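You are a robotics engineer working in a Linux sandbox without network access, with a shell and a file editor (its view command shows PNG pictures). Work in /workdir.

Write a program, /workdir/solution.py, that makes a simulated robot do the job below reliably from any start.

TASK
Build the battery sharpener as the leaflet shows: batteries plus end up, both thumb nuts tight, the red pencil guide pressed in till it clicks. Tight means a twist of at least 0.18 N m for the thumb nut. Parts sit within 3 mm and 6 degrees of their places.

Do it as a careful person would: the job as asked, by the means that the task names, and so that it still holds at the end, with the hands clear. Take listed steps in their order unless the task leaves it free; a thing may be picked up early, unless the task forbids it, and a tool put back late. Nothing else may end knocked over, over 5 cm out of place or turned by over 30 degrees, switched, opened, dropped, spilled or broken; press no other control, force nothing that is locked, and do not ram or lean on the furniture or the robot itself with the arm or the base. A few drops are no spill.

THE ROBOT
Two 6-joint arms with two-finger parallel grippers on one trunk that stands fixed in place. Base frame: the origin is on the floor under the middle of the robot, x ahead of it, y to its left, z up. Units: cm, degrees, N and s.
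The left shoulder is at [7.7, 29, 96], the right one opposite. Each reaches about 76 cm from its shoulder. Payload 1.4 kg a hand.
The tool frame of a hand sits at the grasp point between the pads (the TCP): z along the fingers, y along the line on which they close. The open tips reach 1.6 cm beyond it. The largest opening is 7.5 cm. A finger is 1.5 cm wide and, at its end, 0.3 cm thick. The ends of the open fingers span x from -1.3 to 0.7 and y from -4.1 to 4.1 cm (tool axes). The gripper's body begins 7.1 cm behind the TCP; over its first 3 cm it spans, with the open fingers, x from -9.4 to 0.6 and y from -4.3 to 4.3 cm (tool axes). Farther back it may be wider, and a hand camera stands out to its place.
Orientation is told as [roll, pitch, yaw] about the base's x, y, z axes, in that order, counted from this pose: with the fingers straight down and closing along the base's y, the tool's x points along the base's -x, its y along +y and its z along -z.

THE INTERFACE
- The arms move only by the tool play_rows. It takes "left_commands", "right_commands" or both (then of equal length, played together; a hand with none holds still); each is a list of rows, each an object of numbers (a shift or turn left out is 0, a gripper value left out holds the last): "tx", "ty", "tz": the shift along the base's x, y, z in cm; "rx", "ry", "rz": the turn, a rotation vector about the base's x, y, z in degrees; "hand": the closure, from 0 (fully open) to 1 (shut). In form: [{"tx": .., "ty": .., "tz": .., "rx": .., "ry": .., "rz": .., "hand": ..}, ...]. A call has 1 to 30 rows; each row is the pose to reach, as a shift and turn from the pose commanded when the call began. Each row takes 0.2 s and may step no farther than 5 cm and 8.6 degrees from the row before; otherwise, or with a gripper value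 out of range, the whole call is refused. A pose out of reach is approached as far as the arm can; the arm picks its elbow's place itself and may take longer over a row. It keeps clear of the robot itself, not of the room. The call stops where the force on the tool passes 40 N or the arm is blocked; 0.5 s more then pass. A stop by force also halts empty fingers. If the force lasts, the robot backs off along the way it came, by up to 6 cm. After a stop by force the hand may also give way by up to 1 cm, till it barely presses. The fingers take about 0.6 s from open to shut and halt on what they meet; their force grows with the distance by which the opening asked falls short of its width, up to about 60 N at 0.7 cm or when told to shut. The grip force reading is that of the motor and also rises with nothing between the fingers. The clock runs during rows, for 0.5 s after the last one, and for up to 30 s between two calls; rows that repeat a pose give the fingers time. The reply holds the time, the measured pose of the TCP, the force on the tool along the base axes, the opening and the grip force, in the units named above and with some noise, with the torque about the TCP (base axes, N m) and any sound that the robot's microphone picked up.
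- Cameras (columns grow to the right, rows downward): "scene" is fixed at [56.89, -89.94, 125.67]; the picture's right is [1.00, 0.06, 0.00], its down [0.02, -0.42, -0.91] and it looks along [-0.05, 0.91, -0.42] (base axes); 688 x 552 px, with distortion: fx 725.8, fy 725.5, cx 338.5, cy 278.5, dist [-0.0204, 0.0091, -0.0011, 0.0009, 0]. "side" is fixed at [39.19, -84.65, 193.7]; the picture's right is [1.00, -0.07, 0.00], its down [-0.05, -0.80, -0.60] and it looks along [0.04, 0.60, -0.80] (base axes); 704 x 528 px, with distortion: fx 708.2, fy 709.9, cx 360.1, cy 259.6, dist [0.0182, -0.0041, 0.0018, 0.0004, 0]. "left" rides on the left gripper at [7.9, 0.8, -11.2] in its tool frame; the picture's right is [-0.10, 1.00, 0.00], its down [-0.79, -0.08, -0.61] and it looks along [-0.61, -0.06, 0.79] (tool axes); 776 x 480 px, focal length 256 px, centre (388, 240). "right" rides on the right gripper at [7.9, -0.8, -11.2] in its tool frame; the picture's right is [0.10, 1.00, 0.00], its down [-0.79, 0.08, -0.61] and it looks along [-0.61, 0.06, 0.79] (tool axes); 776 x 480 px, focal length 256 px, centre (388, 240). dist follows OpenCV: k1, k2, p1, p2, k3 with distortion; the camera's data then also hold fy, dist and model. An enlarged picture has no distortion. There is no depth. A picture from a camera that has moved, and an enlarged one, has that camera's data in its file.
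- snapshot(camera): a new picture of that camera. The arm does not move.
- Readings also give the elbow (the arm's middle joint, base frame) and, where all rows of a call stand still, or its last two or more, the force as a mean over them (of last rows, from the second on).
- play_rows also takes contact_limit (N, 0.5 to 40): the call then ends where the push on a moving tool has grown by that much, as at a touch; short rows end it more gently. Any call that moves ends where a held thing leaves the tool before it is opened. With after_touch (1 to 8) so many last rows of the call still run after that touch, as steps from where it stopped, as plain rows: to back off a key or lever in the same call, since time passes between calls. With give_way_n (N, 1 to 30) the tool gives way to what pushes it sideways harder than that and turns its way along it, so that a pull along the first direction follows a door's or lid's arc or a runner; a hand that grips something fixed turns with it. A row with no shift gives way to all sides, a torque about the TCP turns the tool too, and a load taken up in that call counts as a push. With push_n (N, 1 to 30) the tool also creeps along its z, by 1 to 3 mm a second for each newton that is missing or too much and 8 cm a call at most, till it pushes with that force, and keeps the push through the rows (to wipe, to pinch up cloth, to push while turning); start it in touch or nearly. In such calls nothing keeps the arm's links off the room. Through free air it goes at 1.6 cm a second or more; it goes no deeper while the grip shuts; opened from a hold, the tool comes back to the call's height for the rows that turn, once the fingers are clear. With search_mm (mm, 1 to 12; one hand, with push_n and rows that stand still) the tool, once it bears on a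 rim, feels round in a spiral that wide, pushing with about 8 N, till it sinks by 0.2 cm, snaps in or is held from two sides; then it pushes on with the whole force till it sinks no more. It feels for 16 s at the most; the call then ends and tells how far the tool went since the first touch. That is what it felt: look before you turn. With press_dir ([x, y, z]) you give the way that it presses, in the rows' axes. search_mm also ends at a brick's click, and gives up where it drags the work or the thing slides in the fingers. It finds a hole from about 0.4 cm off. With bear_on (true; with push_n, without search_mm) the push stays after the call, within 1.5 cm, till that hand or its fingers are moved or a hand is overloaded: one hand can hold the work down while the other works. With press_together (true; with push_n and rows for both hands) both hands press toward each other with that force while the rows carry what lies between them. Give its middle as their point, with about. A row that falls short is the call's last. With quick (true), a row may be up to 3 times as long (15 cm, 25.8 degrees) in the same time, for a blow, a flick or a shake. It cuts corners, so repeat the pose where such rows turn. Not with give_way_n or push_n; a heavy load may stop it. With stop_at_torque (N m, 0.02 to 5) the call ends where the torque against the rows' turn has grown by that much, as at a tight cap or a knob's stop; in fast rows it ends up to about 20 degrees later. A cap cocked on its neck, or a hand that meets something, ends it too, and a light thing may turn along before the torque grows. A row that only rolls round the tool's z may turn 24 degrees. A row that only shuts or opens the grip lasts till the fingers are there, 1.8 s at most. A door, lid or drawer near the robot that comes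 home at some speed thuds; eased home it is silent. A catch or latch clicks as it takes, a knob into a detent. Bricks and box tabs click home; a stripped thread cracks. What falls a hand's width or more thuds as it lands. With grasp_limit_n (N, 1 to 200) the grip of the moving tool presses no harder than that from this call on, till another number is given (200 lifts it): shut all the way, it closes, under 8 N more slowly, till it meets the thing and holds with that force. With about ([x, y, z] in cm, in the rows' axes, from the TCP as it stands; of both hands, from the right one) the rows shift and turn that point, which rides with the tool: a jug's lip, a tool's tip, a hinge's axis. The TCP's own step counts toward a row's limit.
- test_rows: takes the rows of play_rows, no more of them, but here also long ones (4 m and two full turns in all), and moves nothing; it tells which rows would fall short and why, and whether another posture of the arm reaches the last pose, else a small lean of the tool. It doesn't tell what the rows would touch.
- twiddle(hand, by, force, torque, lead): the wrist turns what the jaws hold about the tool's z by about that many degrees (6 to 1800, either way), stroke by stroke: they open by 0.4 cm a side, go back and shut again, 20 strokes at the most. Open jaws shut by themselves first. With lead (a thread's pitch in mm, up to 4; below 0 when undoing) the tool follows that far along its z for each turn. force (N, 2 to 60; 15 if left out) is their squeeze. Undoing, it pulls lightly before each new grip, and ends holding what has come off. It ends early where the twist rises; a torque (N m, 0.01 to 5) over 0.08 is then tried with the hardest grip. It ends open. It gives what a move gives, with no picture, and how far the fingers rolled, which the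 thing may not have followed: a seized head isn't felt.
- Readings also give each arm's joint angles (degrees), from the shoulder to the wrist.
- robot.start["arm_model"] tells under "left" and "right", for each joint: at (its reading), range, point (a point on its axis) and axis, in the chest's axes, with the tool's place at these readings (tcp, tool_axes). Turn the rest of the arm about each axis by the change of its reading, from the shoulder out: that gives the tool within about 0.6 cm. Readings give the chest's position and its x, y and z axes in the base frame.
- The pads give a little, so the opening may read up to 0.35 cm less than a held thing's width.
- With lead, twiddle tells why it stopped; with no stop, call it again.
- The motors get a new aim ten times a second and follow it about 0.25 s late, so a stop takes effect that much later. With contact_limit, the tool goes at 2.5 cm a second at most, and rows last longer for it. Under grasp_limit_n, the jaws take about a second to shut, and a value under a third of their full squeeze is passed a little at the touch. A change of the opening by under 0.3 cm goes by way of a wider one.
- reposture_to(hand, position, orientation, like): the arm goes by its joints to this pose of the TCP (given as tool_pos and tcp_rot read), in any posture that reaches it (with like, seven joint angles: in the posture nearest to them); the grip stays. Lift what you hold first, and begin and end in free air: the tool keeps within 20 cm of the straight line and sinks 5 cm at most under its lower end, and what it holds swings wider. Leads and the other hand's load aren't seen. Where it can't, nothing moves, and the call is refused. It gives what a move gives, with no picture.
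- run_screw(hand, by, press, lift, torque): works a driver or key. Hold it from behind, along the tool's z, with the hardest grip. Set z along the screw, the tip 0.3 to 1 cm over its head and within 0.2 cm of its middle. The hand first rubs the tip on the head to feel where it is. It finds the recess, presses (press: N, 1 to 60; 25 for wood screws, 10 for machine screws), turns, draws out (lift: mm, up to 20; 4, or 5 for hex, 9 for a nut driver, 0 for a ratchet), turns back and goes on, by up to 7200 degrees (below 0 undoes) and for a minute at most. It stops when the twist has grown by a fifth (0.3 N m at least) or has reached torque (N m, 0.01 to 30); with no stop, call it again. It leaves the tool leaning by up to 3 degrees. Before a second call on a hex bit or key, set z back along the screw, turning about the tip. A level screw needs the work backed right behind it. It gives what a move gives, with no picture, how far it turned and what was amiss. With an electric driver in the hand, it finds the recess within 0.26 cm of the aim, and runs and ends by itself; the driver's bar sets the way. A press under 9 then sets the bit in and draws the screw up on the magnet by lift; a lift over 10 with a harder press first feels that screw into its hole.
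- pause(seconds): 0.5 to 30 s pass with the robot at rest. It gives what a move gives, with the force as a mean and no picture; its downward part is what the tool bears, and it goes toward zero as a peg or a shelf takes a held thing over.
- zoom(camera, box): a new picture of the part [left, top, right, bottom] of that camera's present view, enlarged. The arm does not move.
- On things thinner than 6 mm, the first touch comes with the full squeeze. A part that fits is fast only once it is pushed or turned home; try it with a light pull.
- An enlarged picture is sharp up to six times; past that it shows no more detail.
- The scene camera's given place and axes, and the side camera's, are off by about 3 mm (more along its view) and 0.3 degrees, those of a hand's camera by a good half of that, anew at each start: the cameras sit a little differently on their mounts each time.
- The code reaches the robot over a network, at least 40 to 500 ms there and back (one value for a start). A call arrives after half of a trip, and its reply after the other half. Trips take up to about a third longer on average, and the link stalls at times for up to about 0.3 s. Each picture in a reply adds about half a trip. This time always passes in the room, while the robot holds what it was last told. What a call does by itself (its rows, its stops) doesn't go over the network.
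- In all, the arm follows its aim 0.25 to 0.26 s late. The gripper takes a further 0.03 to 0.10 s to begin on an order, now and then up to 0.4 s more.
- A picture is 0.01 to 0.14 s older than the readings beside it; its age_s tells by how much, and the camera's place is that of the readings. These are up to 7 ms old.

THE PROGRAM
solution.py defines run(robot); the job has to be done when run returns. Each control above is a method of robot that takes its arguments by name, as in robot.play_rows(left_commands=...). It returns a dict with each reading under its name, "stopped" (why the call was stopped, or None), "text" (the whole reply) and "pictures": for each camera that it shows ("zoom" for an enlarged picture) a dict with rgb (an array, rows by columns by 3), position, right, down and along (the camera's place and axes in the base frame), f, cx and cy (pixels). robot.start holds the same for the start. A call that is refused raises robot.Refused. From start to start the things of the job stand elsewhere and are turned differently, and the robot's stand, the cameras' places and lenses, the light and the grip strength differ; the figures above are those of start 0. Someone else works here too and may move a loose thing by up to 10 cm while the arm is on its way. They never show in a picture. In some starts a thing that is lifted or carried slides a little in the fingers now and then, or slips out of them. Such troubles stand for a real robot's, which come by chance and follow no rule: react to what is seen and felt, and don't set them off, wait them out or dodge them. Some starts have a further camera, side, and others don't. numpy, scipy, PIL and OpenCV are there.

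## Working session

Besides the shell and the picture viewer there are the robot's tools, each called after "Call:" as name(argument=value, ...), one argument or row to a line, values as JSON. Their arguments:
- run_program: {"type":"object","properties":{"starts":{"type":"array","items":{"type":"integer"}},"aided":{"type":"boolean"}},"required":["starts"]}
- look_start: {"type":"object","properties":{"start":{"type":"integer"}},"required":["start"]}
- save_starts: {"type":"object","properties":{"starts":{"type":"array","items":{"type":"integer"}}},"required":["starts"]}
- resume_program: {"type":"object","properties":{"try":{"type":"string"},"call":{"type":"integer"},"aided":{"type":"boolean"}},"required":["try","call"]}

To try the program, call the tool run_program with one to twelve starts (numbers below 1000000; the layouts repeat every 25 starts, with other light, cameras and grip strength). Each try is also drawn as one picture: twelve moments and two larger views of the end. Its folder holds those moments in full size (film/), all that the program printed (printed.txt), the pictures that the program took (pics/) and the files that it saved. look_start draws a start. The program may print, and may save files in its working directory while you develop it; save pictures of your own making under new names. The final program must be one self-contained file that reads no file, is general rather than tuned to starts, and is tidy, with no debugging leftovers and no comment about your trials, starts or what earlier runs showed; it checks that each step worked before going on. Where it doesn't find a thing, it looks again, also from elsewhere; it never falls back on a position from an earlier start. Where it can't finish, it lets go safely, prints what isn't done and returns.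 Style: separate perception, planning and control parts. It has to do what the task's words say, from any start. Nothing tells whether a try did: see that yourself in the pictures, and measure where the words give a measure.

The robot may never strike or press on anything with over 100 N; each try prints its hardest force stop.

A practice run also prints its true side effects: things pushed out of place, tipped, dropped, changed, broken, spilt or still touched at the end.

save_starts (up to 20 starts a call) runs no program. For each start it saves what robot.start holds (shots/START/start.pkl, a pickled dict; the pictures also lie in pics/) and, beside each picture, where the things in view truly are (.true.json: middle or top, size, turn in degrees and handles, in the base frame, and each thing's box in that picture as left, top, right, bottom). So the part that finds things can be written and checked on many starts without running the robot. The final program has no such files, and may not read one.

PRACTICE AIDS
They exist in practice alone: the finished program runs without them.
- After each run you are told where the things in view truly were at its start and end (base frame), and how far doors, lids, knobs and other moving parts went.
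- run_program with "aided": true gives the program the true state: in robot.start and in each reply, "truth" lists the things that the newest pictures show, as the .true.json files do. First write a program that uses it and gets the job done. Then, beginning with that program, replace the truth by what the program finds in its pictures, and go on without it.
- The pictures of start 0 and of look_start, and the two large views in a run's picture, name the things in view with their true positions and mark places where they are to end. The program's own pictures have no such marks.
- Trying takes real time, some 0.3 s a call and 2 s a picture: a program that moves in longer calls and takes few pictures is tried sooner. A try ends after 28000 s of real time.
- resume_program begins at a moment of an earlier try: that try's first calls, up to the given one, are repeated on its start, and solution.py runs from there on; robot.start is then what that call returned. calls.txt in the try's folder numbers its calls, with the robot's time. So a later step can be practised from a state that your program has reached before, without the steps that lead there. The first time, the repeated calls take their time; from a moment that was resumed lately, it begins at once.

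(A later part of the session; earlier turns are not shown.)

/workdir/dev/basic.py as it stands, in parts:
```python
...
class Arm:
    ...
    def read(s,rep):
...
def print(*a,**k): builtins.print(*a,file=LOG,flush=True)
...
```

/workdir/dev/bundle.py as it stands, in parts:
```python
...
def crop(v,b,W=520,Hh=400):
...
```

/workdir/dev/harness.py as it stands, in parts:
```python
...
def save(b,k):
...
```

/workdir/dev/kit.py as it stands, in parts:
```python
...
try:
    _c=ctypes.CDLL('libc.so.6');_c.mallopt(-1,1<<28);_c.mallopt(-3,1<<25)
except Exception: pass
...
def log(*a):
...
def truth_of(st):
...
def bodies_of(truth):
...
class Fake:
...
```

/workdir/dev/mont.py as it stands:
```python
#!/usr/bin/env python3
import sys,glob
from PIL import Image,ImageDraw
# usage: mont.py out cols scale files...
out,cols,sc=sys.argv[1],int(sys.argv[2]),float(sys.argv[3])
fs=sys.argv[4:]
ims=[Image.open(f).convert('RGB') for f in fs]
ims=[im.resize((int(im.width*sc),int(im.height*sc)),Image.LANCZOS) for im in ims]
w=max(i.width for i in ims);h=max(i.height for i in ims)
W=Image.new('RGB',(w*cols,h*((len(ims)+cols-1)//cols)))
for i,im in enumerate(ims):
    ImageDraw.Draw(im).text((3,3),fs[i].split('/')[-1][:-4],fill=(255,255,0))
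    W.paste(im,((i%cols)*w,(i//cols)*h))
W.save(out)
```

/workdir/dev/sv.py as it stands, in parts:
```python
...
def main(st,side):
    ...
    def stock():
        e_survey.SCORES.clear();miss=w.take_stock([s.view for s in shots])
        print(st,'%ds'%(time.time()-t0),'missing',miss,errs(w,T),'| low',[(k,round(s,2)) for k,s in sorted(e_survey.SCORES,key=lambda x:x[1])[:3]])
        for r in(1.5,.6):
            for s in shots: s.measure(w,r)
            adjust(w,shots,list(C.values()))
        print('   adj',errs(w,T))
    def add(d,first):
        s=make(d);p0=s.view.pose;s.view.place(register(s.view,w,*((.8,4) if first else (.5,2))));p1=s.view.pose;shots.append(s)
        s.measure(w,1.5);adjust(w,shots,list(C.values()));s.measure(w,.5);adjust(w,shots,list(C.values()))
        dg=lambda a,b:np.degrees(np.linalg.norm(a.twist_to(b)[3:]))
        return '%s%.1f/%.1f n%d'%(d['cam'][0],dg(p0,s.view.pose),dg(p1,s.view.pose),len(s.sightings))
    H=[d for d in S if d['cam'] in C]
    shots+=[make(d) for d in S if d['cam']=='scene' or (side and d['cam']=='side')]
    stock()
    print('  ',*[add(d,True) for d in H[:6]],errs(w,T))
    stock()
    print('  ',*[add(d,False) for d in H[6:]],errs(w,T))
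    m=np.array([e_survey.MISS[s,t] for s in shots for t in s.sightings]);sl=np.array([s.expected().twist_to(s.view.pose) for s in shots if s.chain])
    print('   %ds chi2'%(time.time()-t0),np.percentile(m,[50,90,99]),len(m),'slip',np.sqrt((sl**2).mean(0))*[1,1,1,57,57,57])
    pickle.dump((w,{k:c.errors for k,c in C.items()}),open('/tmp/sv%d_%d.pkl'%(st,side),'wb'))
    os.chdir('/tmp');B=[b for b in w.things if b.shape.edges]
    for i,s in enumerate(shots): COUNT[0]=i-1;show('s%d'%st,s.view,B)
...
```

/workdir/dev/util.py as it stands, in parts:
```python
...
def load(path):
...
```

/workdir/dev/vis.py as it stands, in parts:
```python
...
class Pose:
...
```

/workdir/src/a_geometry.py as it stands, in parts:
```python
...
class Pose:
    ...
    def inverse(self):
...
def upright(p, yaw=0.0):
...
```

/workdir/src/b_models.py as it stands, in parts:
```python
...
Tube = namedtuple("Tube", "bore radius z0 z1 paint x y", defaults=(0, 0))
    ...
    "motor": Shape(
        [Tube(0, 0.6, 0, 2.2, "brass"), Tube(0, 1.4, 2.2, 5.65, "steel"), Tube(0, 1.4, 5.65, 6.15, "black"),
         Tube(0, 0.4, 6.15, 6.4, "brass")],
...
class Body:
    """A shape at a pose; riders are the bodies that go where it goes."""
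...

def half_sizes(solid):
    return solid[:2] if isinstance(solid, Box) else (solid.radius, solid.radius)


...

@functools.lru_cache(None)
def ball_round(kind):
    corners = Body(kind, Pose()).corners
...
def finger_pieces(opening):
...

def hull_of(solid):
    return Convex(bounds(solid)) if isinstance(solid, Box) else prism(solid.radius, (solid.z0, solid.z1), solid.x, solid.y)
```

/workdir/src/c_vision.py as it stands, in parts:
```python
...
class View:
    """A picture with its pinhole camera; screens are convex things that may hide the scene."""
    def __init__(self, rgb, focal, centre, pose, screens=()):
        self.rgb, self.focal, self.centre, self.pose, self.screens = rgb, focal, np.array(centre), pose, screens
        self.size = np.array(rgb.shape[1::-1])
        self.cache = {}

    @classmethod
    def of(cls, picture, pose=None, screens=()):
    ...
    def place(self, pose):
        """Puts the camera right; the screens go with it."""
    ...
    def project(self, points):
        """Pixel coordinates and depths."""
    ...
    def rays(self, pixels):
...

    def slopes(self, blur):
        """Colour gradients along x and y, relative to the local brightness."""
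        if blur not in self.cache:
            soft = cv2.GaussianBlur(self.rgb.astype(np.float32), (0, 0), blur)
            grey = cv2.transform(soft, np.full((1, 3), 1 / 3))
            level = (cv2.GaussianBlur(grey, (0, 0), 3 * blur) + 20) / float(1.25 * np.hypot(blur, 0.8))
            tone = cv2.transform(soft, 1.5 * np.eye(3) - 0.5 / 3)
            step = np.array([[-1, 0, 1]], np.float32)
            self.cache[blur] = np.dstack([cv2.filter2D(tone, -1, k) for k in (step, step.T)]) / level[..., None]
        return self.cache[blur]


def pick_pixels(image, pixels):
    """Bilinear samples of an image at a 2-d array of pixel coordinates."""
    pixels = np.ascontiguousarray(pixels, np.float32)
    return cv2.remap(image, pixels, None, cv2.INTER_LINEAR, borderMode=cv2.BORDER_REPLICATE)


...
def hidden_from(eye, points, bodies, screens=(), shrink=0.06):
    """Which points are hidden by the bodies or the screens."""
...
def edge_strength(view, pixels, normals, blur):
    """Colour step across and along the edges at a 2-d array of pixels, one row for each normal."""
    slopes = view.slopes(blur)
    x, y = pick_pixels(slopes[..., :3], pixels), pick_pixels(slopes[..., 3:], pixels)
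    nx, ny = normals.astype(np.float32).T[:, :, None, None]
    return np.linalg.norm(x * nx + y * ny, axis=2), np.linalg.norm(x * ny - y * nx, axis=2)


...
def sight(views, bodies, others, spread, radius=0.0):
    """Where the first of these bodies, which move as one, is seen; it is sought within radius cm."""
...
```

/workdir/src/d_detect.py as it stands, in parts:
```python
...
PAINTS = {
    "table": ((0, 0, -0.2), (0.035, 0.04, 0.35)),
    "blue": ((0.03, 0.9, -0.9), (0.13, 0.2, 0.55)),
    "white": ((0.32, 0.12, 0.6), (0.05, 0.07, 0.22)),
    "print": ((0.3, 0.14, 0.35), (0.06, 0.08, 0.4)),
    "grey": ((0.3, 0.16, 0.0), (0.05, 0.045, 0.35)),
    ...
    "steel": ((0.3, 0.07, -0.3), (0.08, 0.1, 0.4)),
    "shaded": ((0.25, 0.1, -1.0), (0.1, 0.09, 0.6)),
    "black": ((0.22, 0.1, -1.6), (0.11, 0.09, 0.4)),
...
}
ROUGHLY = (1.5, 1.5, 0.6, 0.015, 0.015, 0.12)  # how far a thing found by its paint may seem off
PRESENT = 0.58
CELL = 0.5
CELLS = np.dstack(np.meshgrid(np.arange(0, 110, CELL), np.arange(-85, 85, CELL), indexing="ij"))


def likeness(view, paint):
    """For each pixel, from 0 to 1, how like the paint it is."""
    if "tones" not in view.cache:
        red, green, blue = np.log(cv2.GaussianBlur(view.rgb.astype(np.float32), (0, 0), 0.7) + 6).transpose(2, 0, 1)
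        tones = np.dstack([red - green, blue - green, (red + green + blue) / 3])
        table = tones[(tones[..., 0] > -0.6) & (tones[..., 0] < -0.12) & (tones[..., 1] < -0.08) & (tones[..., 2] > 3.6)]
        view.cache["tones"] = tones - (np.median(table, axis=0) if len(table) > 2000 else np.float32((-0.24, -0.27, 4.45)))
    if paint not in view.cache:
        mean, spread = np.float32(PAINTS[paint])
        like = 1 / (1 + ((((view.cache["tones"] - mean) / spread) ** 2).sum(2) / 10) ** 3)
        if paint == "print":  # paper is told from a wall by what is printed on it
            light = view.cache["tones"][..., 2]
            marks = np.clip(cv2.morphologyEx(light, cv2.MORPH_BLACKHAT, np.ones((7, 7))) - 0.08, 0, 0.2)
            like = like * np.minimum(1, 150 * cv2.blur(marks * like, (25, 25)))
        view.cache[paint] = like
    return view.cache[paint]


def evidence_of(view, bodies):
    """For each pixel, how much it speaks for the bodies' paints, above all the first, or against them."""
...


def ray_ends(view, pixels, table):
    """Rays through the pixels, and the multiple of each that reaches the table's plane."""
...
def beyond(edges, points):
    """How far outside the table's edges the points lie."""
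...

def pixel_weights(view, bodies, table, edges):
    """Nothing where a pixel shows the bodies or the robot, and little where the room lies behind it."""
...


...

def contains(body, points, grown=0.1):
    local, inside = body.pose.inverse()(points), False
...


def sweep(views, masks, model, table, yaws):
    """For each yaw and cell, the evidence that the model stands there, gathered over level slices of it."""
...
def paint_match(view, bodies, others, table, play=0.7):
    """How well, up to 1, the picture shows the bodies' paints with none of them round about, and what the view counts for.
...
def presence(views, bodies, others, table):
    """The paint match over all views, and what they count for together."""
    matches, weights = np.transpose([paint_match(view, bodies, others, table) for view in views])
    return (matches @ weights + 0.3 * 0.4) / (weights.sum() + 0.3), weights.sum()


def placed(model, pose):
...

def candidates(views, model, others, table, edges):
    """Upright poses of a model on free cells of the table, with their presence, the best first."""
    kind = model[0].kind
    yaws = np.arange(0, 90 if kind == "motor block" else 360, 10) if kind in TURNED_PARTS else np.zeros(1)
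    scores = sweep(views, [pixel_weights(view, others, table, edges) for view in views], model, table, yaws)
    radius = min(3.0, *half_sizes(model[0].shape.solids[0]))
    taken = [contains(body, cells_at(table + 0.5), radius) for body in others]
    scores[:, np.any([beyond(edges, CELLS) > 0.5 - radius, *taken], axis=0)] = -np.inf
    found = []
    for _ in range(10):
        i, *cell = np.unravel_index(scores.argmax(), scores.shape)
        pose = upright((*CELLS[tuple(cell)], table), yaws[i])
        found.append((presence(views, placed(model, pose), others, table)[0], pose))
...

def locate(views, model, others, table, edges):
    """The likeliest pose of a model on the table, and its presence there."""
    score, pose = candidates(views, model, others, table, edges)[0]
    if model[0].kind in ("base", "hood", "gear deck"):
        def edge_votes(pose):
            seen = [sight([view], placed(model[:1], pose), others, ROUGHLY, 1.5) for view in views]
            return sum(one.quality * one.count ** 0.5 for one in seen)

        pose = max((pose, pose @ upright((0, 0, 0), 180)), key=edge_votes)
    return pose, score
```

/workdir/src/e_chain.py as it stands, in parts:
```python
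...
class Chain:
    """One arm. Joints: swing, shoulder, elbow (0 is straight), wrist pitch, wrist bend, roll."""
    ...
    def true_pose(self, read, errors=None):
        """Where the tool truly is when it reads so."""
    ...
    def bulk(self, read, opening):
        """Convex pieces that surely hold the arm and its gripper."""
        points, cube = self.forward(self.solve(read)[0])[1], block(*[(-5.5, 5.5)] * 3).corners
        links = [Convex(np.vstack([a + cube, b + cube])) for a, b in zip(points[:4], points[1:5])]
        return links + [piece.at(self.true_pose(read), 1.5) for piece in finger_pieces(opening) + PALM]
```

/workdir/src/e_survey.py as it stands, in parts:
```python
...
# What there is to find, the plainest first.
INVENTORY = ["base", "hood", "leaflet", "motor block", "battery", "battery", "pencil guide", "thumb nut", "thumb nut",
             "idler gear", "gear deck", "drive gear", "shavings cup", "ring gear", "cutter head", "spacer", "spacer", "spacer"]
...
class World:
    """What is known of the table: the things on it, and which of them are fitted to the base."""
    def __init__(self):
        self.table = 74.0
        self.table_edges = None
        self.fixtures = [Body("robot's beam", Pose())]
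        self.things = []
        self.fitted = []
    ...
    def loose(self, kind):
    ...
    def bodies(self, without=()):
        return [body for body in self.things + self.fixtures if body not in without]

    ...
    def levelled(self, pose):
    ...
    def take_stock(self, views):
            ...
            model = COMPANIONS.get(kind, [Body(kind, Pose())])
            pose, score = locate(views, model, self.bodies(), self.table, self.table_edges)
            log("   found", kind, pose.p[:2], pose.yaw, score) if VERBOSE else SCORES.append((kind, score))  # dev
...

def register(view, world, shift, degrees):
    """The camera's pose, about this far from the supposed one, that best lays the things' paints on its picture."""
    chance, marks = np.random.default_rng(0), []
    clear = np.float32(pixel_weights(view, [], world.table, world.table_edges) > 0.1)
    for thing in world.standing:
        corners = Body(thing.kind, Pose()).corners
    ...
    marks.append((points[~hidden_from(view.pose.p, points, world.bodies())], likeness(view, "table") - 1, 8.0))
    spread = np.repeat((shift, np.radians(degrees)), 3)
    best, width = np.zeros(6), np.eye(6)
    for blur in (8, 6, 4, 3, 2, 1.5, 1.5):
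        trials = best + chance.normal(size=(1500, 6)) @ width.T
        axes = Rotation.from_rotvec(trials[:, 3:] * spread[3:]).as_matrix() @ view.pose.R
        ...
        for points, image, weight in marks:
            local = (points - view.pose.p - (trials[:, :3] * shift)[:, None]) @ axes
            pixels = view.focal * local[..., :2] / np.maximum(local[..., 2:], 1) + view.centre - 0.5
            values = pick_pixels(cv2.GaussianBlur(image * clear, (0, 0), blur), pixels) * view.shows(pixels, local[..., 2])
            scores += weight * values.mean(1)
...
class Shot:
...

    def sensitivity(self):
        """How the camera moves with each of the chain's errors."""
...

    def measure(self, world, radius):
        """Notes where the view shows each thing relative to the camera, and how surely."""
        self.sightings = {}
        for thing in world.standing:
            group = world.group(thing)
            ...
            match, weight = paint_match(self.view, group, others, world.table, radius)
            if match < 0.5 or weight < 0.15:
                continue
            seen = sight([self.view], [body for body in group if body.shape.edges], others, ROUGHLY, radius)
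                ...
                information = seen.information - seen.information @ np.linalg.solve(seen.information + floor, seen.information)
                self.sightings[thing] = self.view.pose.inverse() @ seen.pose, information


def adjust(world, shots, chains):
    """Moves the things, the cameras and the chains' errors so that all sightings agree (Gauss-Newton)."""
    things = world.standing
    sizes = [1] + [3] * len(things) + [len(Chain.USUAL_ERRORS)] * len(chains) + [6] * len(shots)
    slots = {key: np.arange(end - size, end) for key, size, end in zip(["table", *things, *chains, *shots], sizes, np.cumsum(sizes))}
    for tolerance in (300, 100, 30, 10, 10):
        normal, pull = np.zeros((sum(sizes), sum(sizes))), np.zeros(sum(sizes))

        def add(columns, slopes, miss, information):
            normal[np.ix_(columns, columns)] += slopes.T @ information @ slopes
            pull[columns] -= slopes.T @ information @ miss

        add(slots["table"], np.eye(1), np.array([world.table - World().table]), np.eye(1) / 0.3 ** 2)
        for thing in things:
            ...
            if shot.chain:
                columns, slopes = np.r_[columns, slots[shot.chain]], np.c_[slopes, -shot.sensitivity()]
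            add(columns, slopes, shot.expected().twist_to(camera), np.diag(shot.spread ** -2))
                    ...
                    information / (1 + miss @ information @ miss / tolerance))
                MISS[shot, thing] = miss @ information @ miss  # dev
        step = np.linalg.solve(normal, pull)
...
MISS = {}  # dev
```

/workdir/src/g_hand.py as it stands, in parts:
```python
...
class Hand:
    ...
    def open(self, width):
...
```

View /tmp/a.png

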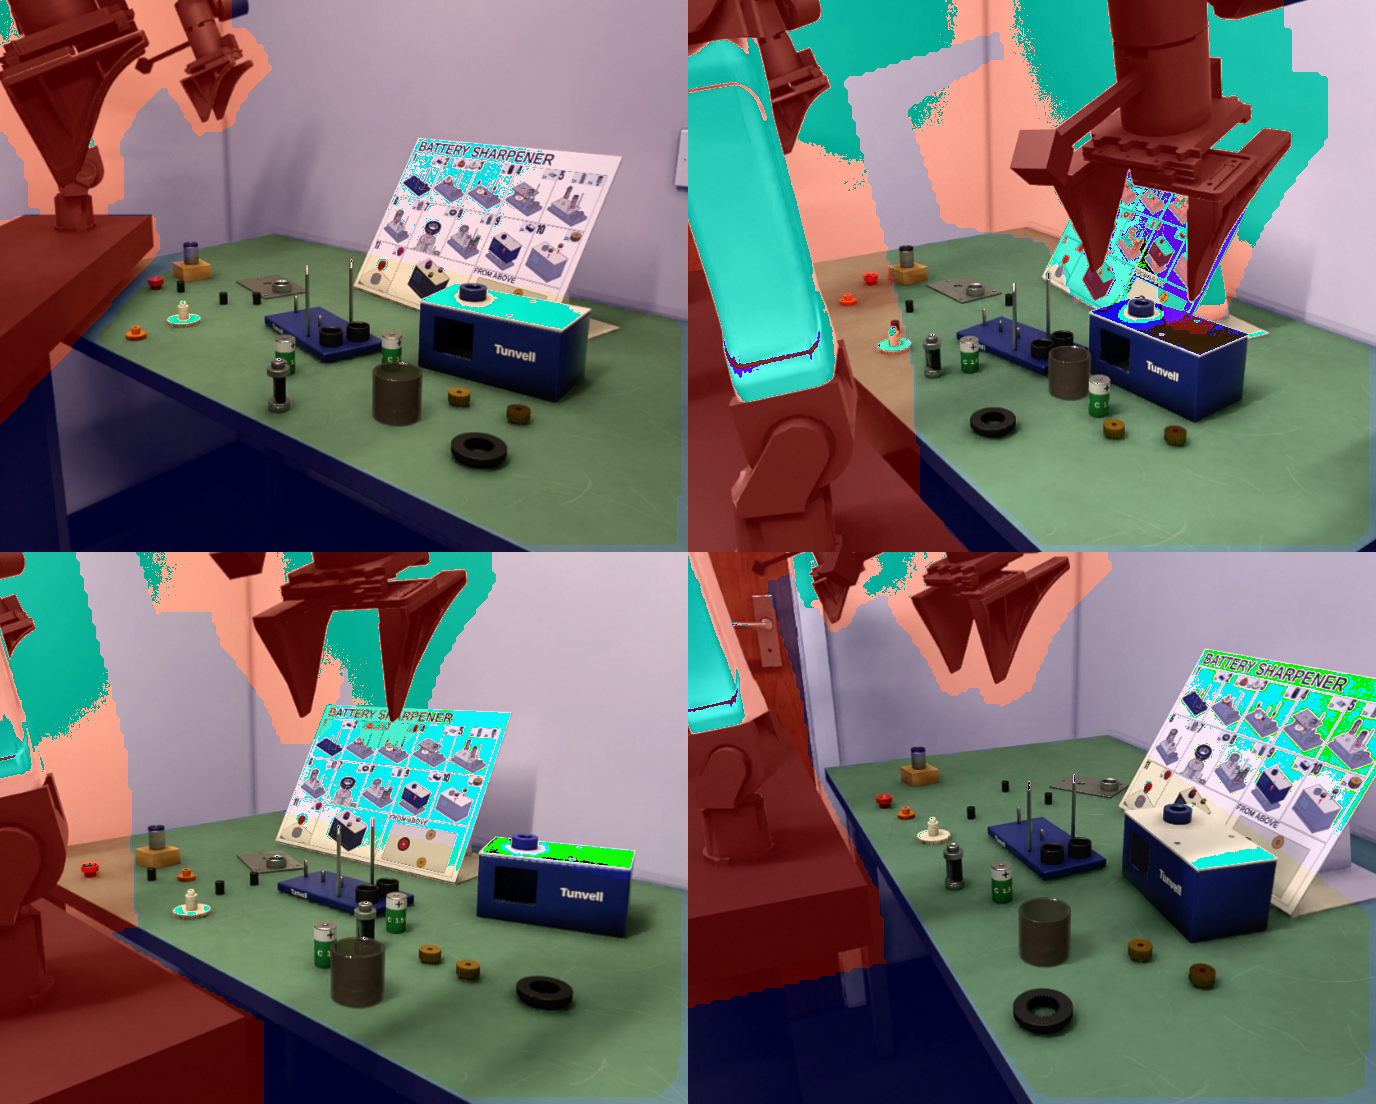

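```bash
cd /workdir; python3 - <<'E'
s=open('src/d_detect.py').read()
a=s.index('def pixel_weights');b=s.index('def contains')
s=s[:a]+'''def unscreened(view):
    """A mask of the pixels that don't show the robot."""
    if "unscreened" not in view.cache:
        grid = np.dstack(np.meshgrid(*[np.arange(1.5, size, 4) for size in view.size]))
        ends = view.pose.p + 200 * view.rays(grid.reshape(-1, 2))
        hidden = hidden_from(view.pose.p, np.where(ends[:, 2:] < 75, view.pose.p + (ends - view.pose.p) * (
            (view.pose.p[2] - 75) / (view.pose.p[2] - ends[:, 2:])), ends), [BEAM], view.screens, -0.3)
        view.cache["unscreened"] = cv2.resize(np.float32(~hidden).reshape(grid.shape[:2]), tuple(map(int, view.size)))
    return view.cache["unscreened"]


def cells_at(height, cells=CELLS):
    return np.dstack([cells, np.full(cells.shape[:2], height)])


def cell_map(view, height):
    """The homography from a cell at this height (column, row) to its pixel."""
    lens = np.array([[view.focal, 0, view.centre[0] - 0.5], [0, view.focal, view.centre[1] - 0.5], [0, 0, 1]])
    return lens @ view.pose.R.T @ np.c_[(0, CELL, 0), (CELL, 0, 0), (*CELLS[0, 0], height) - view.pose.p]


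def laid_flat(view, image, height):
    """An image as it falls on the cells at this height; 0 where they are out of view."""
    mapping, (rows, columns) = cell_map(view, height), CELLS.shape[:2]
    ahead = np.add.outer(mapping[2, 1] * np.arange(rows), mapping[2, 0] * np.arange(columns)) > 2 - mapping[2, 2]
    return ahead * cv2.warpPerspective(image, mapping, (columns, rows), flags=cv2.INTER_LINEAR | cv2.WARP_INVERSE_MAP)


def pixel_weights(view, bodies, table, top):
    """Nothing where a pixel shows the bodies or the robot, and little where no cell of the table top lies behind it."""
    weights = 0.25 + 0.75 * cv2.warpPerspective(np.float32(top), cell_map(view, table), tuple(map(int, view.size)))
    for body in bodies:
        for solid in body.shape.solids:
            pixels, depths = view.project(body.pose(hull_of(solid).corners))
            if depths.min() > 2:
                outline_pixels = cv2.convexHull(np.int32(pixels.round()))
                cv2.polylines(cv2.fillConvexPoly(weights, outline_pixels, 0), [outline_pixels], True, 0, 3)
    return weights * unscreened(view)


def find_table(views, height):
    """The edges of the table top as far as it is seen, as rows (normal, offset) that are positive outside; or None."""
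    green = np.max([laid_flat(view, likeness(view, "table"), height) for view in views], axis=0) > 0.5
    patches = cv2.connectedComponents(cv2.morphologyEx(np.uint8(green), cv2.MORPH_OPEN, np.ones((5, 5))))[1]
    sizes = np.bincount(patches.ravel(), patches.ravel() > 0)
    if sizes.max() < 2000:
        return None
    rim = cv2.convexHull(np.float32(CELLS[(sizes > 0.1 * sizes.max())[patches]]))
    return ConvexHull(cv2.approxPolyDP(rim, 0.6, True)[:, 0]).equations


'''+s[b:]
a=s.index('        ends = view.pose.p + 200');b=s.index('        view.cache["unscreened"] =')
s=s[:a]+'''        rays, lengths = ray_ends(view, grid.reshape(-1, 2), TABLE_HEIGHT)
        hidden = hidden_from(view.pose.p, view.pose.p + rays * lengths[:, None], [BEAM], view.screens, -0.3)
'''+s[b:]
s=s.replace('np.arange(0, 110, CELL), np.arange(-85, 85, CELL)','np.arange(0, 108, CELL), np.arange(-72, 72, CELL)')
s=s.replace('"shaded": ((0.25, 0.1, -1.0), (0.1, 0.09, 0.6))','"shaded": ((0.3, 0.03, -0.95), (0.11, 0.11, 0.55))')
a=s.index('def candidates');b=s.index('    found = []')
s=s[:a]+'''def candidates(views, model, others, table, edges):
    """Upright poses of a model on free cells of the table, with their presence, the best first."""
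    kind, depths = model[0].kind, -beyond(edges, CELLS)
    yaws = np.arange(0, TURNS_ALIKE.get(kind, 10), 10)
    scores = sweep(views, [pixel_weights(view, others, table, depths > 0.5) for view in views], model, table, yaws)
    radius = min(3.0, *half_sizes(model[0].shape.solids[0]))
    scores[:, depths < radius - 0.5] = -np.inf
    for body in others:
        near = np.abs(CELLS - body.pose.p[:2]).max(2) < 2 * ball_round(body.kind)[1] + radius
        near[near] = contains(body, cells_at(table + 0.5)[near], radius)
        scores[:, near] = -np.inf
'''+s[b:]
s=s.replace('''    if model[0].kind in ("base", "hood", "gear deck"):
        def edge_votes(pose):
            seen = [sight([view], placed(model[:1], pose), others, ROUGHLY, 1.5) for view in views]
            return sum(one.quality * one.count ** 0.5 for one in seen)

        pose = max((pose, pose @ upright((0, 0, 0), 180)), key=edge_votes)
    return pose, score
''','''    if TURNS_ALIKE.get(model[0].kind) == 180:
        def edge_votes(pose):
            seen = [sight([view], placed(model[:1], pose), others, ROUGHLY, 1.5) for view in views[-6:]]
            return sum(one.quality * one.count ** 0.5 for one in seen)

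        pose = max((pose, pose @ upright((0, 0, 0), 180)), key=edge_votes)
        score = presence(views, placed(model, pose), others, table)[0]
    return pose, score
''').replace('PRESENT = 0.58\n','''PRESENT = 0.56
# After how many degrees the bulk of a thing that isn't round looks the same again.
TURNS_ALIKE = {"base": 180, "hood": 180, "gear deck": 180, "motor block": 90, "leaflet": 360}
''')
open('src/d_detect.py','w').write(s)
s=open('src/b_models.py').read()
s=s.replace('Tube(0, 1.4, 2.2, 5.65, "steel")','Tube(0, 1.4, 2.2, 5.65, "shaded")').replace('def hull_of(solid):','@functools.lru_cache(None)\ndef hull_of(solid):')
s=s.replace('''def half_sizes''','''BEAM = Body("robot's beam", Pose())
TABLE_HEIGHT = 74.0  # give or take what the survey finds


def half_sizes''')
open('src/b_models.py','w').write(s)
s=open('src/e_chain.py').read()
s=s.replace('(-5.5, 5.5)','(-3.8, 3.8)').replace('read), 1.5) for','read), 1.0) for')
open('src/e_chain.py','w').write(s)
s=open('src/e_survey.py').read()
s=s.replace('["base", "hood",','["hood", "base",').replace('self.table = 74.0','self.table = TABLE_HEIGHT').replace('World().table','TABLE_HEIGHT')
s=s.replace('''        self.fixtures = [Body("robot's beam", Pose())]\n''','').replace('self.things + self.fixtures','[*self.things, BEAM]').replace('locate(views, model, self.bodies(),','locate(views, model, self.things,')
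s=s.replace('''    clear = np.float32(pixel_weights(view, [], world.table, world.table_edges) > 0.1)\n''','').replace('image * clear','image * unscreened(view)')
s=s.replace('''    def sensitivity(self):''','''    @functools.cached_property
    def sensitivity(self):''').replace('shot.sensitivity()','shot.sensitivity')
s=s.replace('''    def measure(self, world, radius):
        """Notes where the view shows each thing relative to the camera, and how surely."""
        self.sightings = {}
''','''    def measure(self, world, radius):
        """Notes where the view shows each thing relative to the camera, and how surely; tells the share that it found."""
        self.sightings, due = {}, 0
''').replace('''            if match < 0.5 or weight < 0.15:
''','''            due += weight >= 0.15
            if match < 0.5 or weight < 0.15:
''').replace('''self.view.pose.inverse() @ seen.pose, information
''','''self.view.pose.inverse() @ seen.pose, information
        return len(self.sightings) / (due + 0.5)

    def find_bearings(self, world):
        """Measures a new view; where that finds little, the camera is taken to be far off and its pose is sought."""
        best = self.measure(world, 1.5), self.view.pose, self.sightings
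        for attempt in range(3 if self.chain else 0):
            if best[0] > 0.75:
                break
            self.view.place(self.told)
            self.view.place(register(self.view, world, attempt))
            best = max(best, (self.measure(world, 1.5), self.view.pose, self.sightings), key=lambda one: len(one[2]))
        self.view.place(best[1])
        self.sightings = best[2]
''')
s=s.replace('''def register(view, world, shift, degrees):
    """The camera's pose, about this far from the supposed one, that best lays the things' paints on its picture."""
    chance, marks = np.random.default_rng(0), []''','''def register(view, world, seed):
    """The camera's pose near the supposed one that best lays the things' paints on its picture (a random search)."""
    chance, marks = np.random.default_rng(seed), []''').replace('np.repeat((shift, np.radians(degrees)), 3)','np.repeat((0.6, np.radians(4)), 3)').replace('(trials[:, :3] * shift)','(trials * spread)[:, None, :3]').replace('[:, None, :3][:, None])','[:, None, :3])').replace('size=(1500, 6)','size=(800, 6)').replace('[:60]','[:40]')
open('src/e_survey.py','w').write(s)
s=open('dev/sv.py').read()
s=s.replace('''s.view.place(register(s.view,w,*((.8,4) if first else (.5,2))));p1=s.view.pose;shots.append(s)
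        s.measure(w,1.5);adjust''','''s.find_bearings(w);p1=s.view.pose;shots.append(s)
        adjust''').replace("'%s%.1f/%.1f n%d'%(d['cam'][0],dg(p0,s.view.pose),dg(p1,s.view.pose),","'%s%.1f%s n%d'%(d['cam'][0],dg(p0,s.view.pose),'/%.1f'%dg(p1,s.view.pose) if dg(p0,p1)>1e-3 else '',").replace('round(s,2)','float(round(s,2))')
open('dev/sv.py','w').write(s)
E
rm -rf /tmp/ov; (python3 dev/sv.py 0 4 2 8 0 > /tmp/o1 2>&1 & python3 dev/sv.py 0 1 3 9 10 > /tmp/o2 2>&1; wait); cat /tmp/o1 /tmp/o2
```

```text
Still running in the background as job /tmp/bash_jobs.1000/c36e36b0cd25 (pid 6231).
```

```bash
cat /tmp/bash_jobs.1000/c36e36b0cd25/stdout | cut -c1-230
```

```text
1 14s missing [] med 0.63 max 0.81 z 74.00  | low [('base', 0.67), ('motor block', 0.67), ('thumb nut', 0.68)]
   adj med 0.22 max 0.81 z 74.04 
   l4.3/0.9 n12 r1.2 n12 l1.0 n10 l0.4 n11 r0.1 n9 r0.9 n9 med 0.25 max 0.42 z 73.86 
1 75s missing [] med 0.41 max 0.98 z 73.86  | low [('motor block', 0.71), ('leaflet', 0.72), ('base', 0.74)]
   adj med 0.27 max 0.45 z 73.85 
   l0.3 n11 l0.1 n7 l0.3 n9 l0.4 n12 l0.2 n9 r0.3/1.0 n11 r0.1 n9 r0.3/1.6 n9 r0.1 n10 r0.1 n4 med 0.17 max 0.36 z 73.84 
   177s chi2 [ 1.43 11.6  93.77] 169 slip [0.02 0.03 0.04 0.04 0.08 0.07]
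3 12s missing ['battery'] med 0.70 max 5.20 z 74.00 base D5.2 Y176 | low [('battery', 0.54), ('leaflet', 0.57), ('base', 0.59)]
   adj med 1.00 max 5.20 z 73.84 base D5.2 Y176
   l1.3/0.8 n14 r7.9/1.6 n13 l0.7 n11 l0.4 n12 r0.7/1.0 n7 r0.3 n11 med 0.73 max 5.20 z 74.04 base D5.2 Y176
3 89s missing [] med 0.76 max 1.48 z 74.04  | low [('leaflet', 0.68), ('base', 0.7), ('motor block', 0.74)]
   adj med 0.77 max 0.93 z 74.08 
   l0.2 n10 l0.2 n10 l0.1 n4 l0.1 n12 l0.2 n9 r0.3 n5 r0.2 n13 r0.3 n12 r0.3 n11 r0.2 n8 med 0.71 max 0.82 z 74.05 
   182s chi2 [ 1.26  7.53 50.9 ] 187 slip [0.08 0.06 0.04 0.07 0.09 0.07]
9 14s missing ['leaflet', 'motor block', 'battery', 'drive gear'] med 1.10 max 22.41 z 74.00 gear deck D22.4 Y-72 cutter head D21.6 Y0 | low [('battery', 0.48), ('leaflet', 0.52), ('drive gear', 0.54)]
   adj med 0.37 max 22.41 z 73.74 gear deck D22.4 Y-72 cutter head D21.9 Y0
   l2.7/1.4 n11 r5.0/0.3 n10 l0.6 n5 l1.1 n13 r0.3 n7 r1.4 n8 med 0.34 max 23.20 z 73.76 gear deck D23.2 Y-80 cutter head D22.1 Y0
9 99s missing [] med 0.30 max 0.72 z 73.76  | low [('leaflet', 0.71), ('motor block', 0.72), ('base', 0.74)]
   adj med 0.14 max 0.34 z 73.80 
   l0.3 n5 l0.2 n4 l0.4 n13 l0.2 n9 l0.3 n8 r0.2 n3 r0.2 n6 r0.2 n13 r0.2 n18 r0.2 n10 med 0.12 max 0.31 z 73.80 
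   251s chi2 [  1.19   6.92 190.84] 184 slip [0.03 0.03 0.03 0.05 0.08 0.07]
10 15s missing ['battery'] med 0.95 max 1.93 z 74.00 gear deck D1.1 Y6 | low [('battery', 0.51), ('motor block', 0.57), ('leaflet', 0.57)]
   adj med 1.19 max 1.51 z 73.67 
   l3.1/0.6 n13 r2.3/0.9 n13 l0.5 n10 l0.8 n13 r0.9 n4 r0.8 n8 med 1.26 max 1.74 z 73.77 
10 94s missing [] med 1.21 max 1.61 z 73.77  | low [('leaflet', 0.69), ('hood', 0.73), ('base', 0.73)]
   adj med 1.13 max 1.30 z 73.84 
   l0.4 n8 l0.1 n11 l0.5 n13 l0.1 n9 l0.1 n12 r0.5 n3 r0.3 n4 r0.4/2.1 n3 r0.4 n14 r0.1 n7 med 1.16 max 1.36 z 73.84 
   173s chi2 [  1.66   8.84 182.17] 166 slip [0.03 0.03 0.05 0.1  0.06 0.06]
```

```bash
cat /tmp/o1 | cut -c1-230; cat /tmp/bash_jobs.1000/c36e36b0cd25/stdout | wc -l
```

```text
28
```

```bash
cd /workdir; python3 - <<'E'
s=open('src/c_vision.py').read()
s=s.replace('''        self.cache = {}
''','')
a=s.index('    def slopes');b=s.index('def pick_pixels')
s=s[:a]+'''    @functools.lru_cache(4)
    def slopes(self, blur):
        """Colour gradients along x and along y, relative to the local brightness."""
        soft = cv2.GaussianBlur(self.rgb.astype(np.float32), (0, 0), blur)
        grey = cv2.transform(soft, np.full((1, 3), 1 / 3))
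        level = (cv2.GaussianBlur(grey, (0, 0), 3 * blur) + 20) / float(1.25 * np.hypot(blur, 0.8))
        tone = cv2.transform(soft, 1.5 * np.eye(3) - 0.5 / 3)
        step = np.array([[-1, 0, 1]], np.float32)
        return [cv2.filter2D(tone, -1, kernel) / level[..., None] for kernel in (step, step.T)]


'''+s[b:]
s=s.replace('''    slopes = view.slopes(blur)
    x, y = pick_pixels(slopes[..., :3], pixels), pick_pixels(slopes[..., 3:], pixels)
''','''    x, y = (pick_pixels(slopes, pixels) for slopes in view.slopes(blur))
''')
open('src/c_vision.py','w').write(s)
s=open('src/d_detect.py').read()
a=s.index('def likeness(');b=s.index('def evidence_of')
s=s[:a]+'''@functools.lru_cache(12)
def tones_of(view):
    """The three measures of PAINTS for each pixel."""
    red, green, blue = np.log(cv2.GaussianBlur(view.rgb.astype(np.float32), (0, 0), 0.7) + 6).transpose(2, 0, 1)
    tones = np.array([red - green, blue - green, (red + green + blue) / 3])
    table = tones[:, (tones[0] > -0.6) & (tones[0] < -0.12) & (tones[1] < -0.08) & (tones[2] > 3.6)]
    return np.float16(tones - (np.median(table, axis=1) if table.shape[1] > 2000 else np.array(TABLE_TONE))[:, None, None])


@functools.lru_cache(36)
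def likeness(view, paint):
    """For each pixel, from 0 to 1, how like the paint it is."""
    tones = np.float32(tones_of(view))
    off = sum(((tone - mean) / spread) ** 2 for tone, mean, spread in zip(tones, *PAINTS[paint])) / 10
    like = 1 / (1 + off * off * off)
    if paint == "print":  # paper is told from a wall by what is printed on it
        marks = np.clip(cv2.morphologyEx(tones[2], cv2.MORPH_BLACKHAT, np.ones((7, 7))) - 0.08, 0, 0.2)
        like = like * np.minimum(1, 150 * cv2.blur(marks * like, (25, 25)))
    return like


'''+s[b:]
s=s.replace('ROUGHLY = (','TABLE_TONE = (-0.24, -0.27, 4.45)  # stands in where a picture shows too little of the table\nROUGHLY = (')
a=s.index('def unscreened');b=s.index('def cells_at')
s=s[:a]+'''@functools.lru_cache(12)
def unscreened(view):
    """A mask of the pixels that don't show the robot."""
    grid = np.dstack(np.meshgrid(*[np.arange(1.5, size, 4) for size in view.size]))
    rays, lengths = ray_ends(view, grid.reshape(-1, 2), TABLE_HEIGHT)
    hidden = hidden_from(view.pose.p, view.pose.p + rays * lengths[:, None], [BEAM], view.screens, -0.3)
    return cv2.resize(np.uint8(~hidden).reshape(grid.shape[:2]), tuple(map(int, view.size)))


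'''+s[b:]
s=s.replace('''    matches, weights = np.transpose([paint_match(view, bodies, others, table) for view in views])
    return (matches @ weights + 0.3 * 0.4) / (weights.sum() + 0.3), weights.sum()
''','''    matches, weights = np.transpose([paint_match(view, bodies, others, table) for view in views])
    return (matches @ weights + 0.3 * 0.4) / (weights.sum() + 0.3), weights.sum()
''')
s=s.replace('''        def edge_votes(pose):
            seen = [sight([view], placed(model[:1], pose), others, ROUGHLY, 1.5) for view in views[-6:]]
            return sum(one.quality * one.count ** 0.5 for one in seen)

        pose = max((pose, pose @ upright((0, 0, 0), 180)), key=edge_votes)
''','''        both = pose, pose @ upright((0, 0, 0), 180)
        seen = [[sight([view], placed(model[:1], way), others, ROUGHLY, 1.5) for way in both] for view in views]
        pose = both[np.argmax(np.sum([[one.quality * one.count ** 0.5 for one in pair] for pair in seen], axis=0))]
''')
open('src/d_detect.py','w').write(s)
s=open('src/e_survey.py').read()
s=s.replace("MISS[shot, thing] = miss @ information @ miss","MISS[id(shot), id(thing)] = miss @ information @ miss, thing.kind, miss.reshape(2, 3) @ thing.pose.R, np.diag(information)")
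open('src/e_survey.py','w').write(s)
s=open('dev/sv.py').read()
s=s.replace("m=np.array([e_survey.MISS[s,t] for s in shots for t in s.sightings]);","M=[e_survey.MISS[id(s),id(t)] for s in shots for t in s.sightings];m=np.array([x[0] for x in M]);print('   big',[(x[1],int(x[0])) for x in M if x[0]>20]);print('   leaflet',np.median([x[2].ravel() for x in M if x[1]=='leaflet'],0)*[1,1,1,57,57,57],'rss',__import__('resource').getrusage(0).ru_maxrss//1000);")
open('dev/sv.py','w').write(s)
E
sed -i 's/_c.mallopt(-1,1<<28)/_c.mallopt(-1,1<<25)/' dev/kit.py
rm -rf /tmp/ov; (python3 dev/sv.py 0 4 2 > /tmp/o1 2>&1 & python3 dev/sv.py 0 8 0 > /tmp/o2 2>&1; wait); cat /tmp/o1 /tmp/o2 | cut -c1-230
```

```text
4 10s missing ['base', 'leaflet'] med 1.10 max 44.81 z 74.00 hood D1.8 Y9 idler gear D2.6 Y0 gear deck D21.3 Y-179 cutter head D44.8 Y0 spacer D42.2 Y0 | low [('leaflet', 0.53), ('base', 0.56), ('gear deck', 0.58)]
   adj med 1.19 max 44.81 z 73.77 gear deck D21.6 Y171 cutter head D44.8 Y0 spacer D42.2 Y0
   l2.8/0.2 n8 r1.0/0.8 n11 l0.6 n7 l1.0/3.1 n7 r0.6 n5 r1.0 n6 med 0.56 max 45.67 z 73.62 gear deck D22.3 Y172 cutter head D45.7 Y0 spacer D39.3 Y0
4 59s missing [] med 0.64 max 3.51 z 73.62 spacer D3.5 Y0 | low [('motor block', 0.59), ('pencil guide', 0.66), ('spacer', 0.71)]
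   adj med 0.22 max 0.40 z 73.83 
   l0.2 n11 l0.2 n12 l0.3 n11 l0.1 n10 l0.2 n7 r0.3 n7 r0.2 n8 r0.4 n12 r0.2 n9 r0.2 n7 med 0.29 max 0.44 z 73.83 
   big [('hood', 21), ('leaflet', 40), ('leaflet', 26), ('battery', 41), ('thumb nut', 27), ('battery', 20)]
   leaflet [0.01 0.07 0.43 0.14 0.14 0.11] rss 299
   98s chi2 [ 1.22  6.33 31.48] 171 slip [0.03 0.03 0.04 0.07 0.05 0.08]
2 11s missing ['base', 'leaflet', 'idler gear', 'drive gear'] med 1.58 max 16.02 z 74.00 motor D2.4 Y0 battery D2.8 Y0 gear deck D1.7 Y7 cutter head D10.2 Y0 spacer D16.0 Y0 | low [('idler gear', 0.4), ('leaflet', 0.53), ('drive g
   adj med 1.22 max 11.86 z 73.93 cutter head D10.2 Y0 spacer D11.9 Y0
   l1.4/1.5 n11 r2.8 n6 l0.6 n4 l1.7/2.8 n3 r1.9/0.7 n12 r0.6 n11 med 0.92 max 12.50 z 73.85 cutter head D10.2 Y0 spacer D12.5 Y0
2 54s missing ['base'] med 0.86 max 1.34 z 73.85 gear deck D1.0 Y7 | low [('base', 0.56), ('motor block', 0.71), ('leaflet', 0.71)]
   adj med 0.71 max 0.77 z 73.77 
   l0.5 n5 l0.1 n13 l0.3 n9 l0.3 n5 l0.2 n10 r0.2 n3 r0.3 n8 r0.3 n14 r0.2 n9 r0.2/1.8 n8 med 0.72 max 0.78 z 73.80 
   big [('hood', 22), ('battery', 194), ('thumb nut', 1000), ('hood', 27), ('idler gear', 213), ('gear deck', 38), ('spacer', 626)]
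   leaflet [ 0.    0.04  0.23  0.07 -0.1   0.01] rss 336
   89s chi2 [  1.58   9.72 374.56] 162 slip [0.02 0.03 0.04 0.05 0.05 0.09]
8 9s missing ['base', 'leaflet', 'pencil guide', 'gear deck', 'drive gear'] med 1.14 max 37.00 z 74.00 hood D2.3 Y-1 motor D4.0 Y0 idler gear D3.4 Y0 cutter head D37.0 Y0 | low [('base', 0.44), ('drive gear', 0.51), ('pencil guide
   adj med 0.75 max 37.00 z 73.82 idler gear D3.4 Y0 cutter head D37.0 Y0
   l1.8 n8 r1.5/0.7 n10 l0.4 n6 l0.3 n7 r0.8 n9 r0.1 n5 med 0.57 max 37.00 z 73.73 cutter head D37.0 Y0
8 48s missing [] med 0.64 max 0.94 z 73.73  | low [('base', 0.66), ('leaflet', 0.68), ('motor block', 0.73)]
   adj med 0.30 max 0.40 z 73.73 
   l0.2 n16 l0.5 n9 l0.4 n12 l0.2 n13 l0.1 n8 r0.2 n3 r0.2 n15 r0.3 n13 r0.2 n15 r0.1 n9 med 0.33 max 0.49 z 73.78 
   big [('leaflet', 32), ('thumb nut', 68), ('thumb nut', 1101), ('shavings cup', 48), ('thumb nut', 194), ('idler gear', 116), ('idler gear', 160)]
   leaflet [-0.01  0.07  0.18  0.03 -0.12  0.02] rss 295
   84s chi2 [  1.23   7.01 161.29] 200 slip [0.03 0.03 0.03 0.06 0.08 0.06]
0 10s missing ['base', 'leaflet', 'gear deck', 'drive gear', 'cutter head'] med 0.75 max 2.19 z 74.00 motor D2.2 Y0 | low [('gear deck', 0.5), ('drive gear', 0.53), ('cutter head', 0.54)]
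   adj med 0.58 max 1.30 z 73.77 
   l0.0 n0 r3.4/0.4 n6 l6.7/0.4 n5 l0.8 n5 r0.5 n5 r0.5 n5 med 0.70 max 1.30 z 73.75 
0 50s missing [] med 0.85 max 2.57 z 73.75 base D0.9 Y24 motor D2.6 Y0 | low [('base', 0.61), ('motor block', 0.66), ('idler gear', 0.67)]
   adj med 0.31 max 0.95 z 73.75 
   l0.3 n12 l0.4 n5 l0.1 n7 l0.3 n7 l0.1 n6 r0.3 n6 r0.1 n4 r0.2 n8 r0.5 n12 r0.1 n11 med 0.29 max 0.38 z 73.75 
   big [('leaflet', 46), ('leaflet', 22), ('drive gear', 34), ('cutter head', 26), ('hood', 33), ('hood', 32), ('thumb nut', 1162), ('idler gear', 169)]
   leaflet [-0.02  0.11  0.34 -0.15 -0.07 -0.06] rss 332
   79s chi2 [  1.23   9.49 117.75] 143 slip [0.03 0.04 0.05 0.09 0.06 0.08]
```

```bash
cd /workdir; cat > /tmp/e.py <<'E'
import sys;sys.path[:0]=['/workdir/dev']
from harness import *
import d_detect
st=int(sys.argv[1]);kind=sys.argv[2]
w,E=pickle.load(open('/tmp/sv%d_0.pkl'%st,'rb'));D=pickle.load(open(glob.glob('/workdir/runs/02[01]_start%d/survey.pkl'%st)[0],'rb'));S=D['shots']
C={s:Chain(Fake(st).start,s) for s in E}
for s in C: C[s].errors=E[s]
V=[]
for d in S[:1]+S[2:8]:
    c=d['cam'];scr=[p for s in C if s!=c for p in C[s].bulk(d['read'][s],d['opening'][s])]
    if c not in C: V.append(View.of(d['pic'],None,scr));continue
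    tool=C[c].true_pose(d['read'][c]);V.append(View.of(d['pic'],tool@D['mount'][c][0],scr+[p.at(tool,.08) for p in finger_pieces(7.5)+PALM[:2]]))
O=w.loose('hood');M=COMPANIONS.get(kind,[Body(kind,Pose())])
for s,P in candidates(V,M,O,w.table,w.table_edges): print('%.2f'%s,P.p[:2],round(P.yaw),end=' | ')
t=[b for b in bodies_of(truth_of(st)) if b.kind==M[-1].kind][0];print('\ntruth',t.pose.p,t.pose.yaw)
P=(w.loose(kind) or [t])[0].pose;P=w.levelled(P);print([np.round(paint_match(v,placed(M,P),O,w.table),2) for v in V],presence(V,placed(M,P),O,w.table))
rows=[]
for v in V:
    px=v.project(P.p+UP*2)[0].astype(int)
    ims=[v.rgb,np.uint8(255*np.dstack([likeness(v,p) for p in (sys.argv[3],'table',sys.argv[4])]))]
    rows.append(np.vstack([np.array(Image.fromarray(im).crop((px[0]-110,px[1]-80,px[0]+110,px[1]+80))) for im in ims]))
Image.fromarray(np.hstack(rows)).save('/tmp/b%d.png'%st)
E
python3 /tmp/e.py 2 base black blue;python3 /tmp/e.py 0 base black blue;python3 /tmp/e.py 4 "motor block" wood shaded; python3 dev/mont.py /tmp/a.png 1 1 /tmp/b2.png /tmp/b0.png /tmp/b4.png
```

```text
0.60 [53. 18.] 100 | 0.59 [54. 13.] 100 | 0.58 [52.  17.5] 130 | 0.54 [53.5 13.5] 70 | 0.54 [54. 13.] 130 | 0.52 [52.5 14. ] 40 | 0.51 [53.5 13. ] 160 | 0.50 [54.5  8. ] 100 | 0.48 [54.   8.5] 70 | 0.44 [55.  8.] 130 | 
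truth [53.8 12.4 74. ] -79.0
[array([0.7 , 0.81]), array([0.76, 0.49]), array([0.68, 0.49]), array([0.84, 0.26]), array([0., 0.]), array([0.7 , 0.57]), array([0.71, 0.68])] (np.float64(0.6905377190880817), np.float64(3.3133601742372036))
0.61 [44.5  5.5] 0 | 0.61 [44.5  5.5] 160 | 0.59 [40.   7.5] 160 | 0.57 [44.5  5.5] 130 | 0.55 [39.5  6. ] 0 | 0.53 [49.   3.5] 150 | 0.30 [56.  27.5] 130 | 0.29 [54. 32.] 130 | 0.25 [54.5 34.5] 100 | 0.24 [55.5 35. ] 70 | 
truth [44.9  5.2 74. ] -24.000000000000004
[array([0.71, 0.83]), array([0.67, 0.62]), array([0.7 , 0.59]), array([0.77, 0.66]), array([0.78, 0.5 ]), array([0., 0.]), array([0.75, 0.79])] (np.float64(0.7041311600418834), np.float64(3.997594293209727))
0.58 [24. 42.] 50 | 0.58 [24.5 39.5] 30 | 0.58 [24.5 39.5] 60 | 0.57 [24. 42.] 80 | 0.57 [24. 42.] 20 | 0.56 [24.5 39.5] 0 | 0.55 [24.5 37. ] 0 | 0.54 [ 57.5 -21. ] 40 | 0.53 [ 57.5 -21. ] 70 | 0.53 [ 57.5 -21. ] 0 | 
truth [24.1 39.9 74.6] -59.00000000000001
[array([0.67, 0.65]), array([0., 0.]), array([0., 0.]), array([0., 0.]), array([0., 0.]), array([0., 0.]), array([0., 0.])] (np.float64(0.5847837318532498), np.float64(0.6466882289329786))
```

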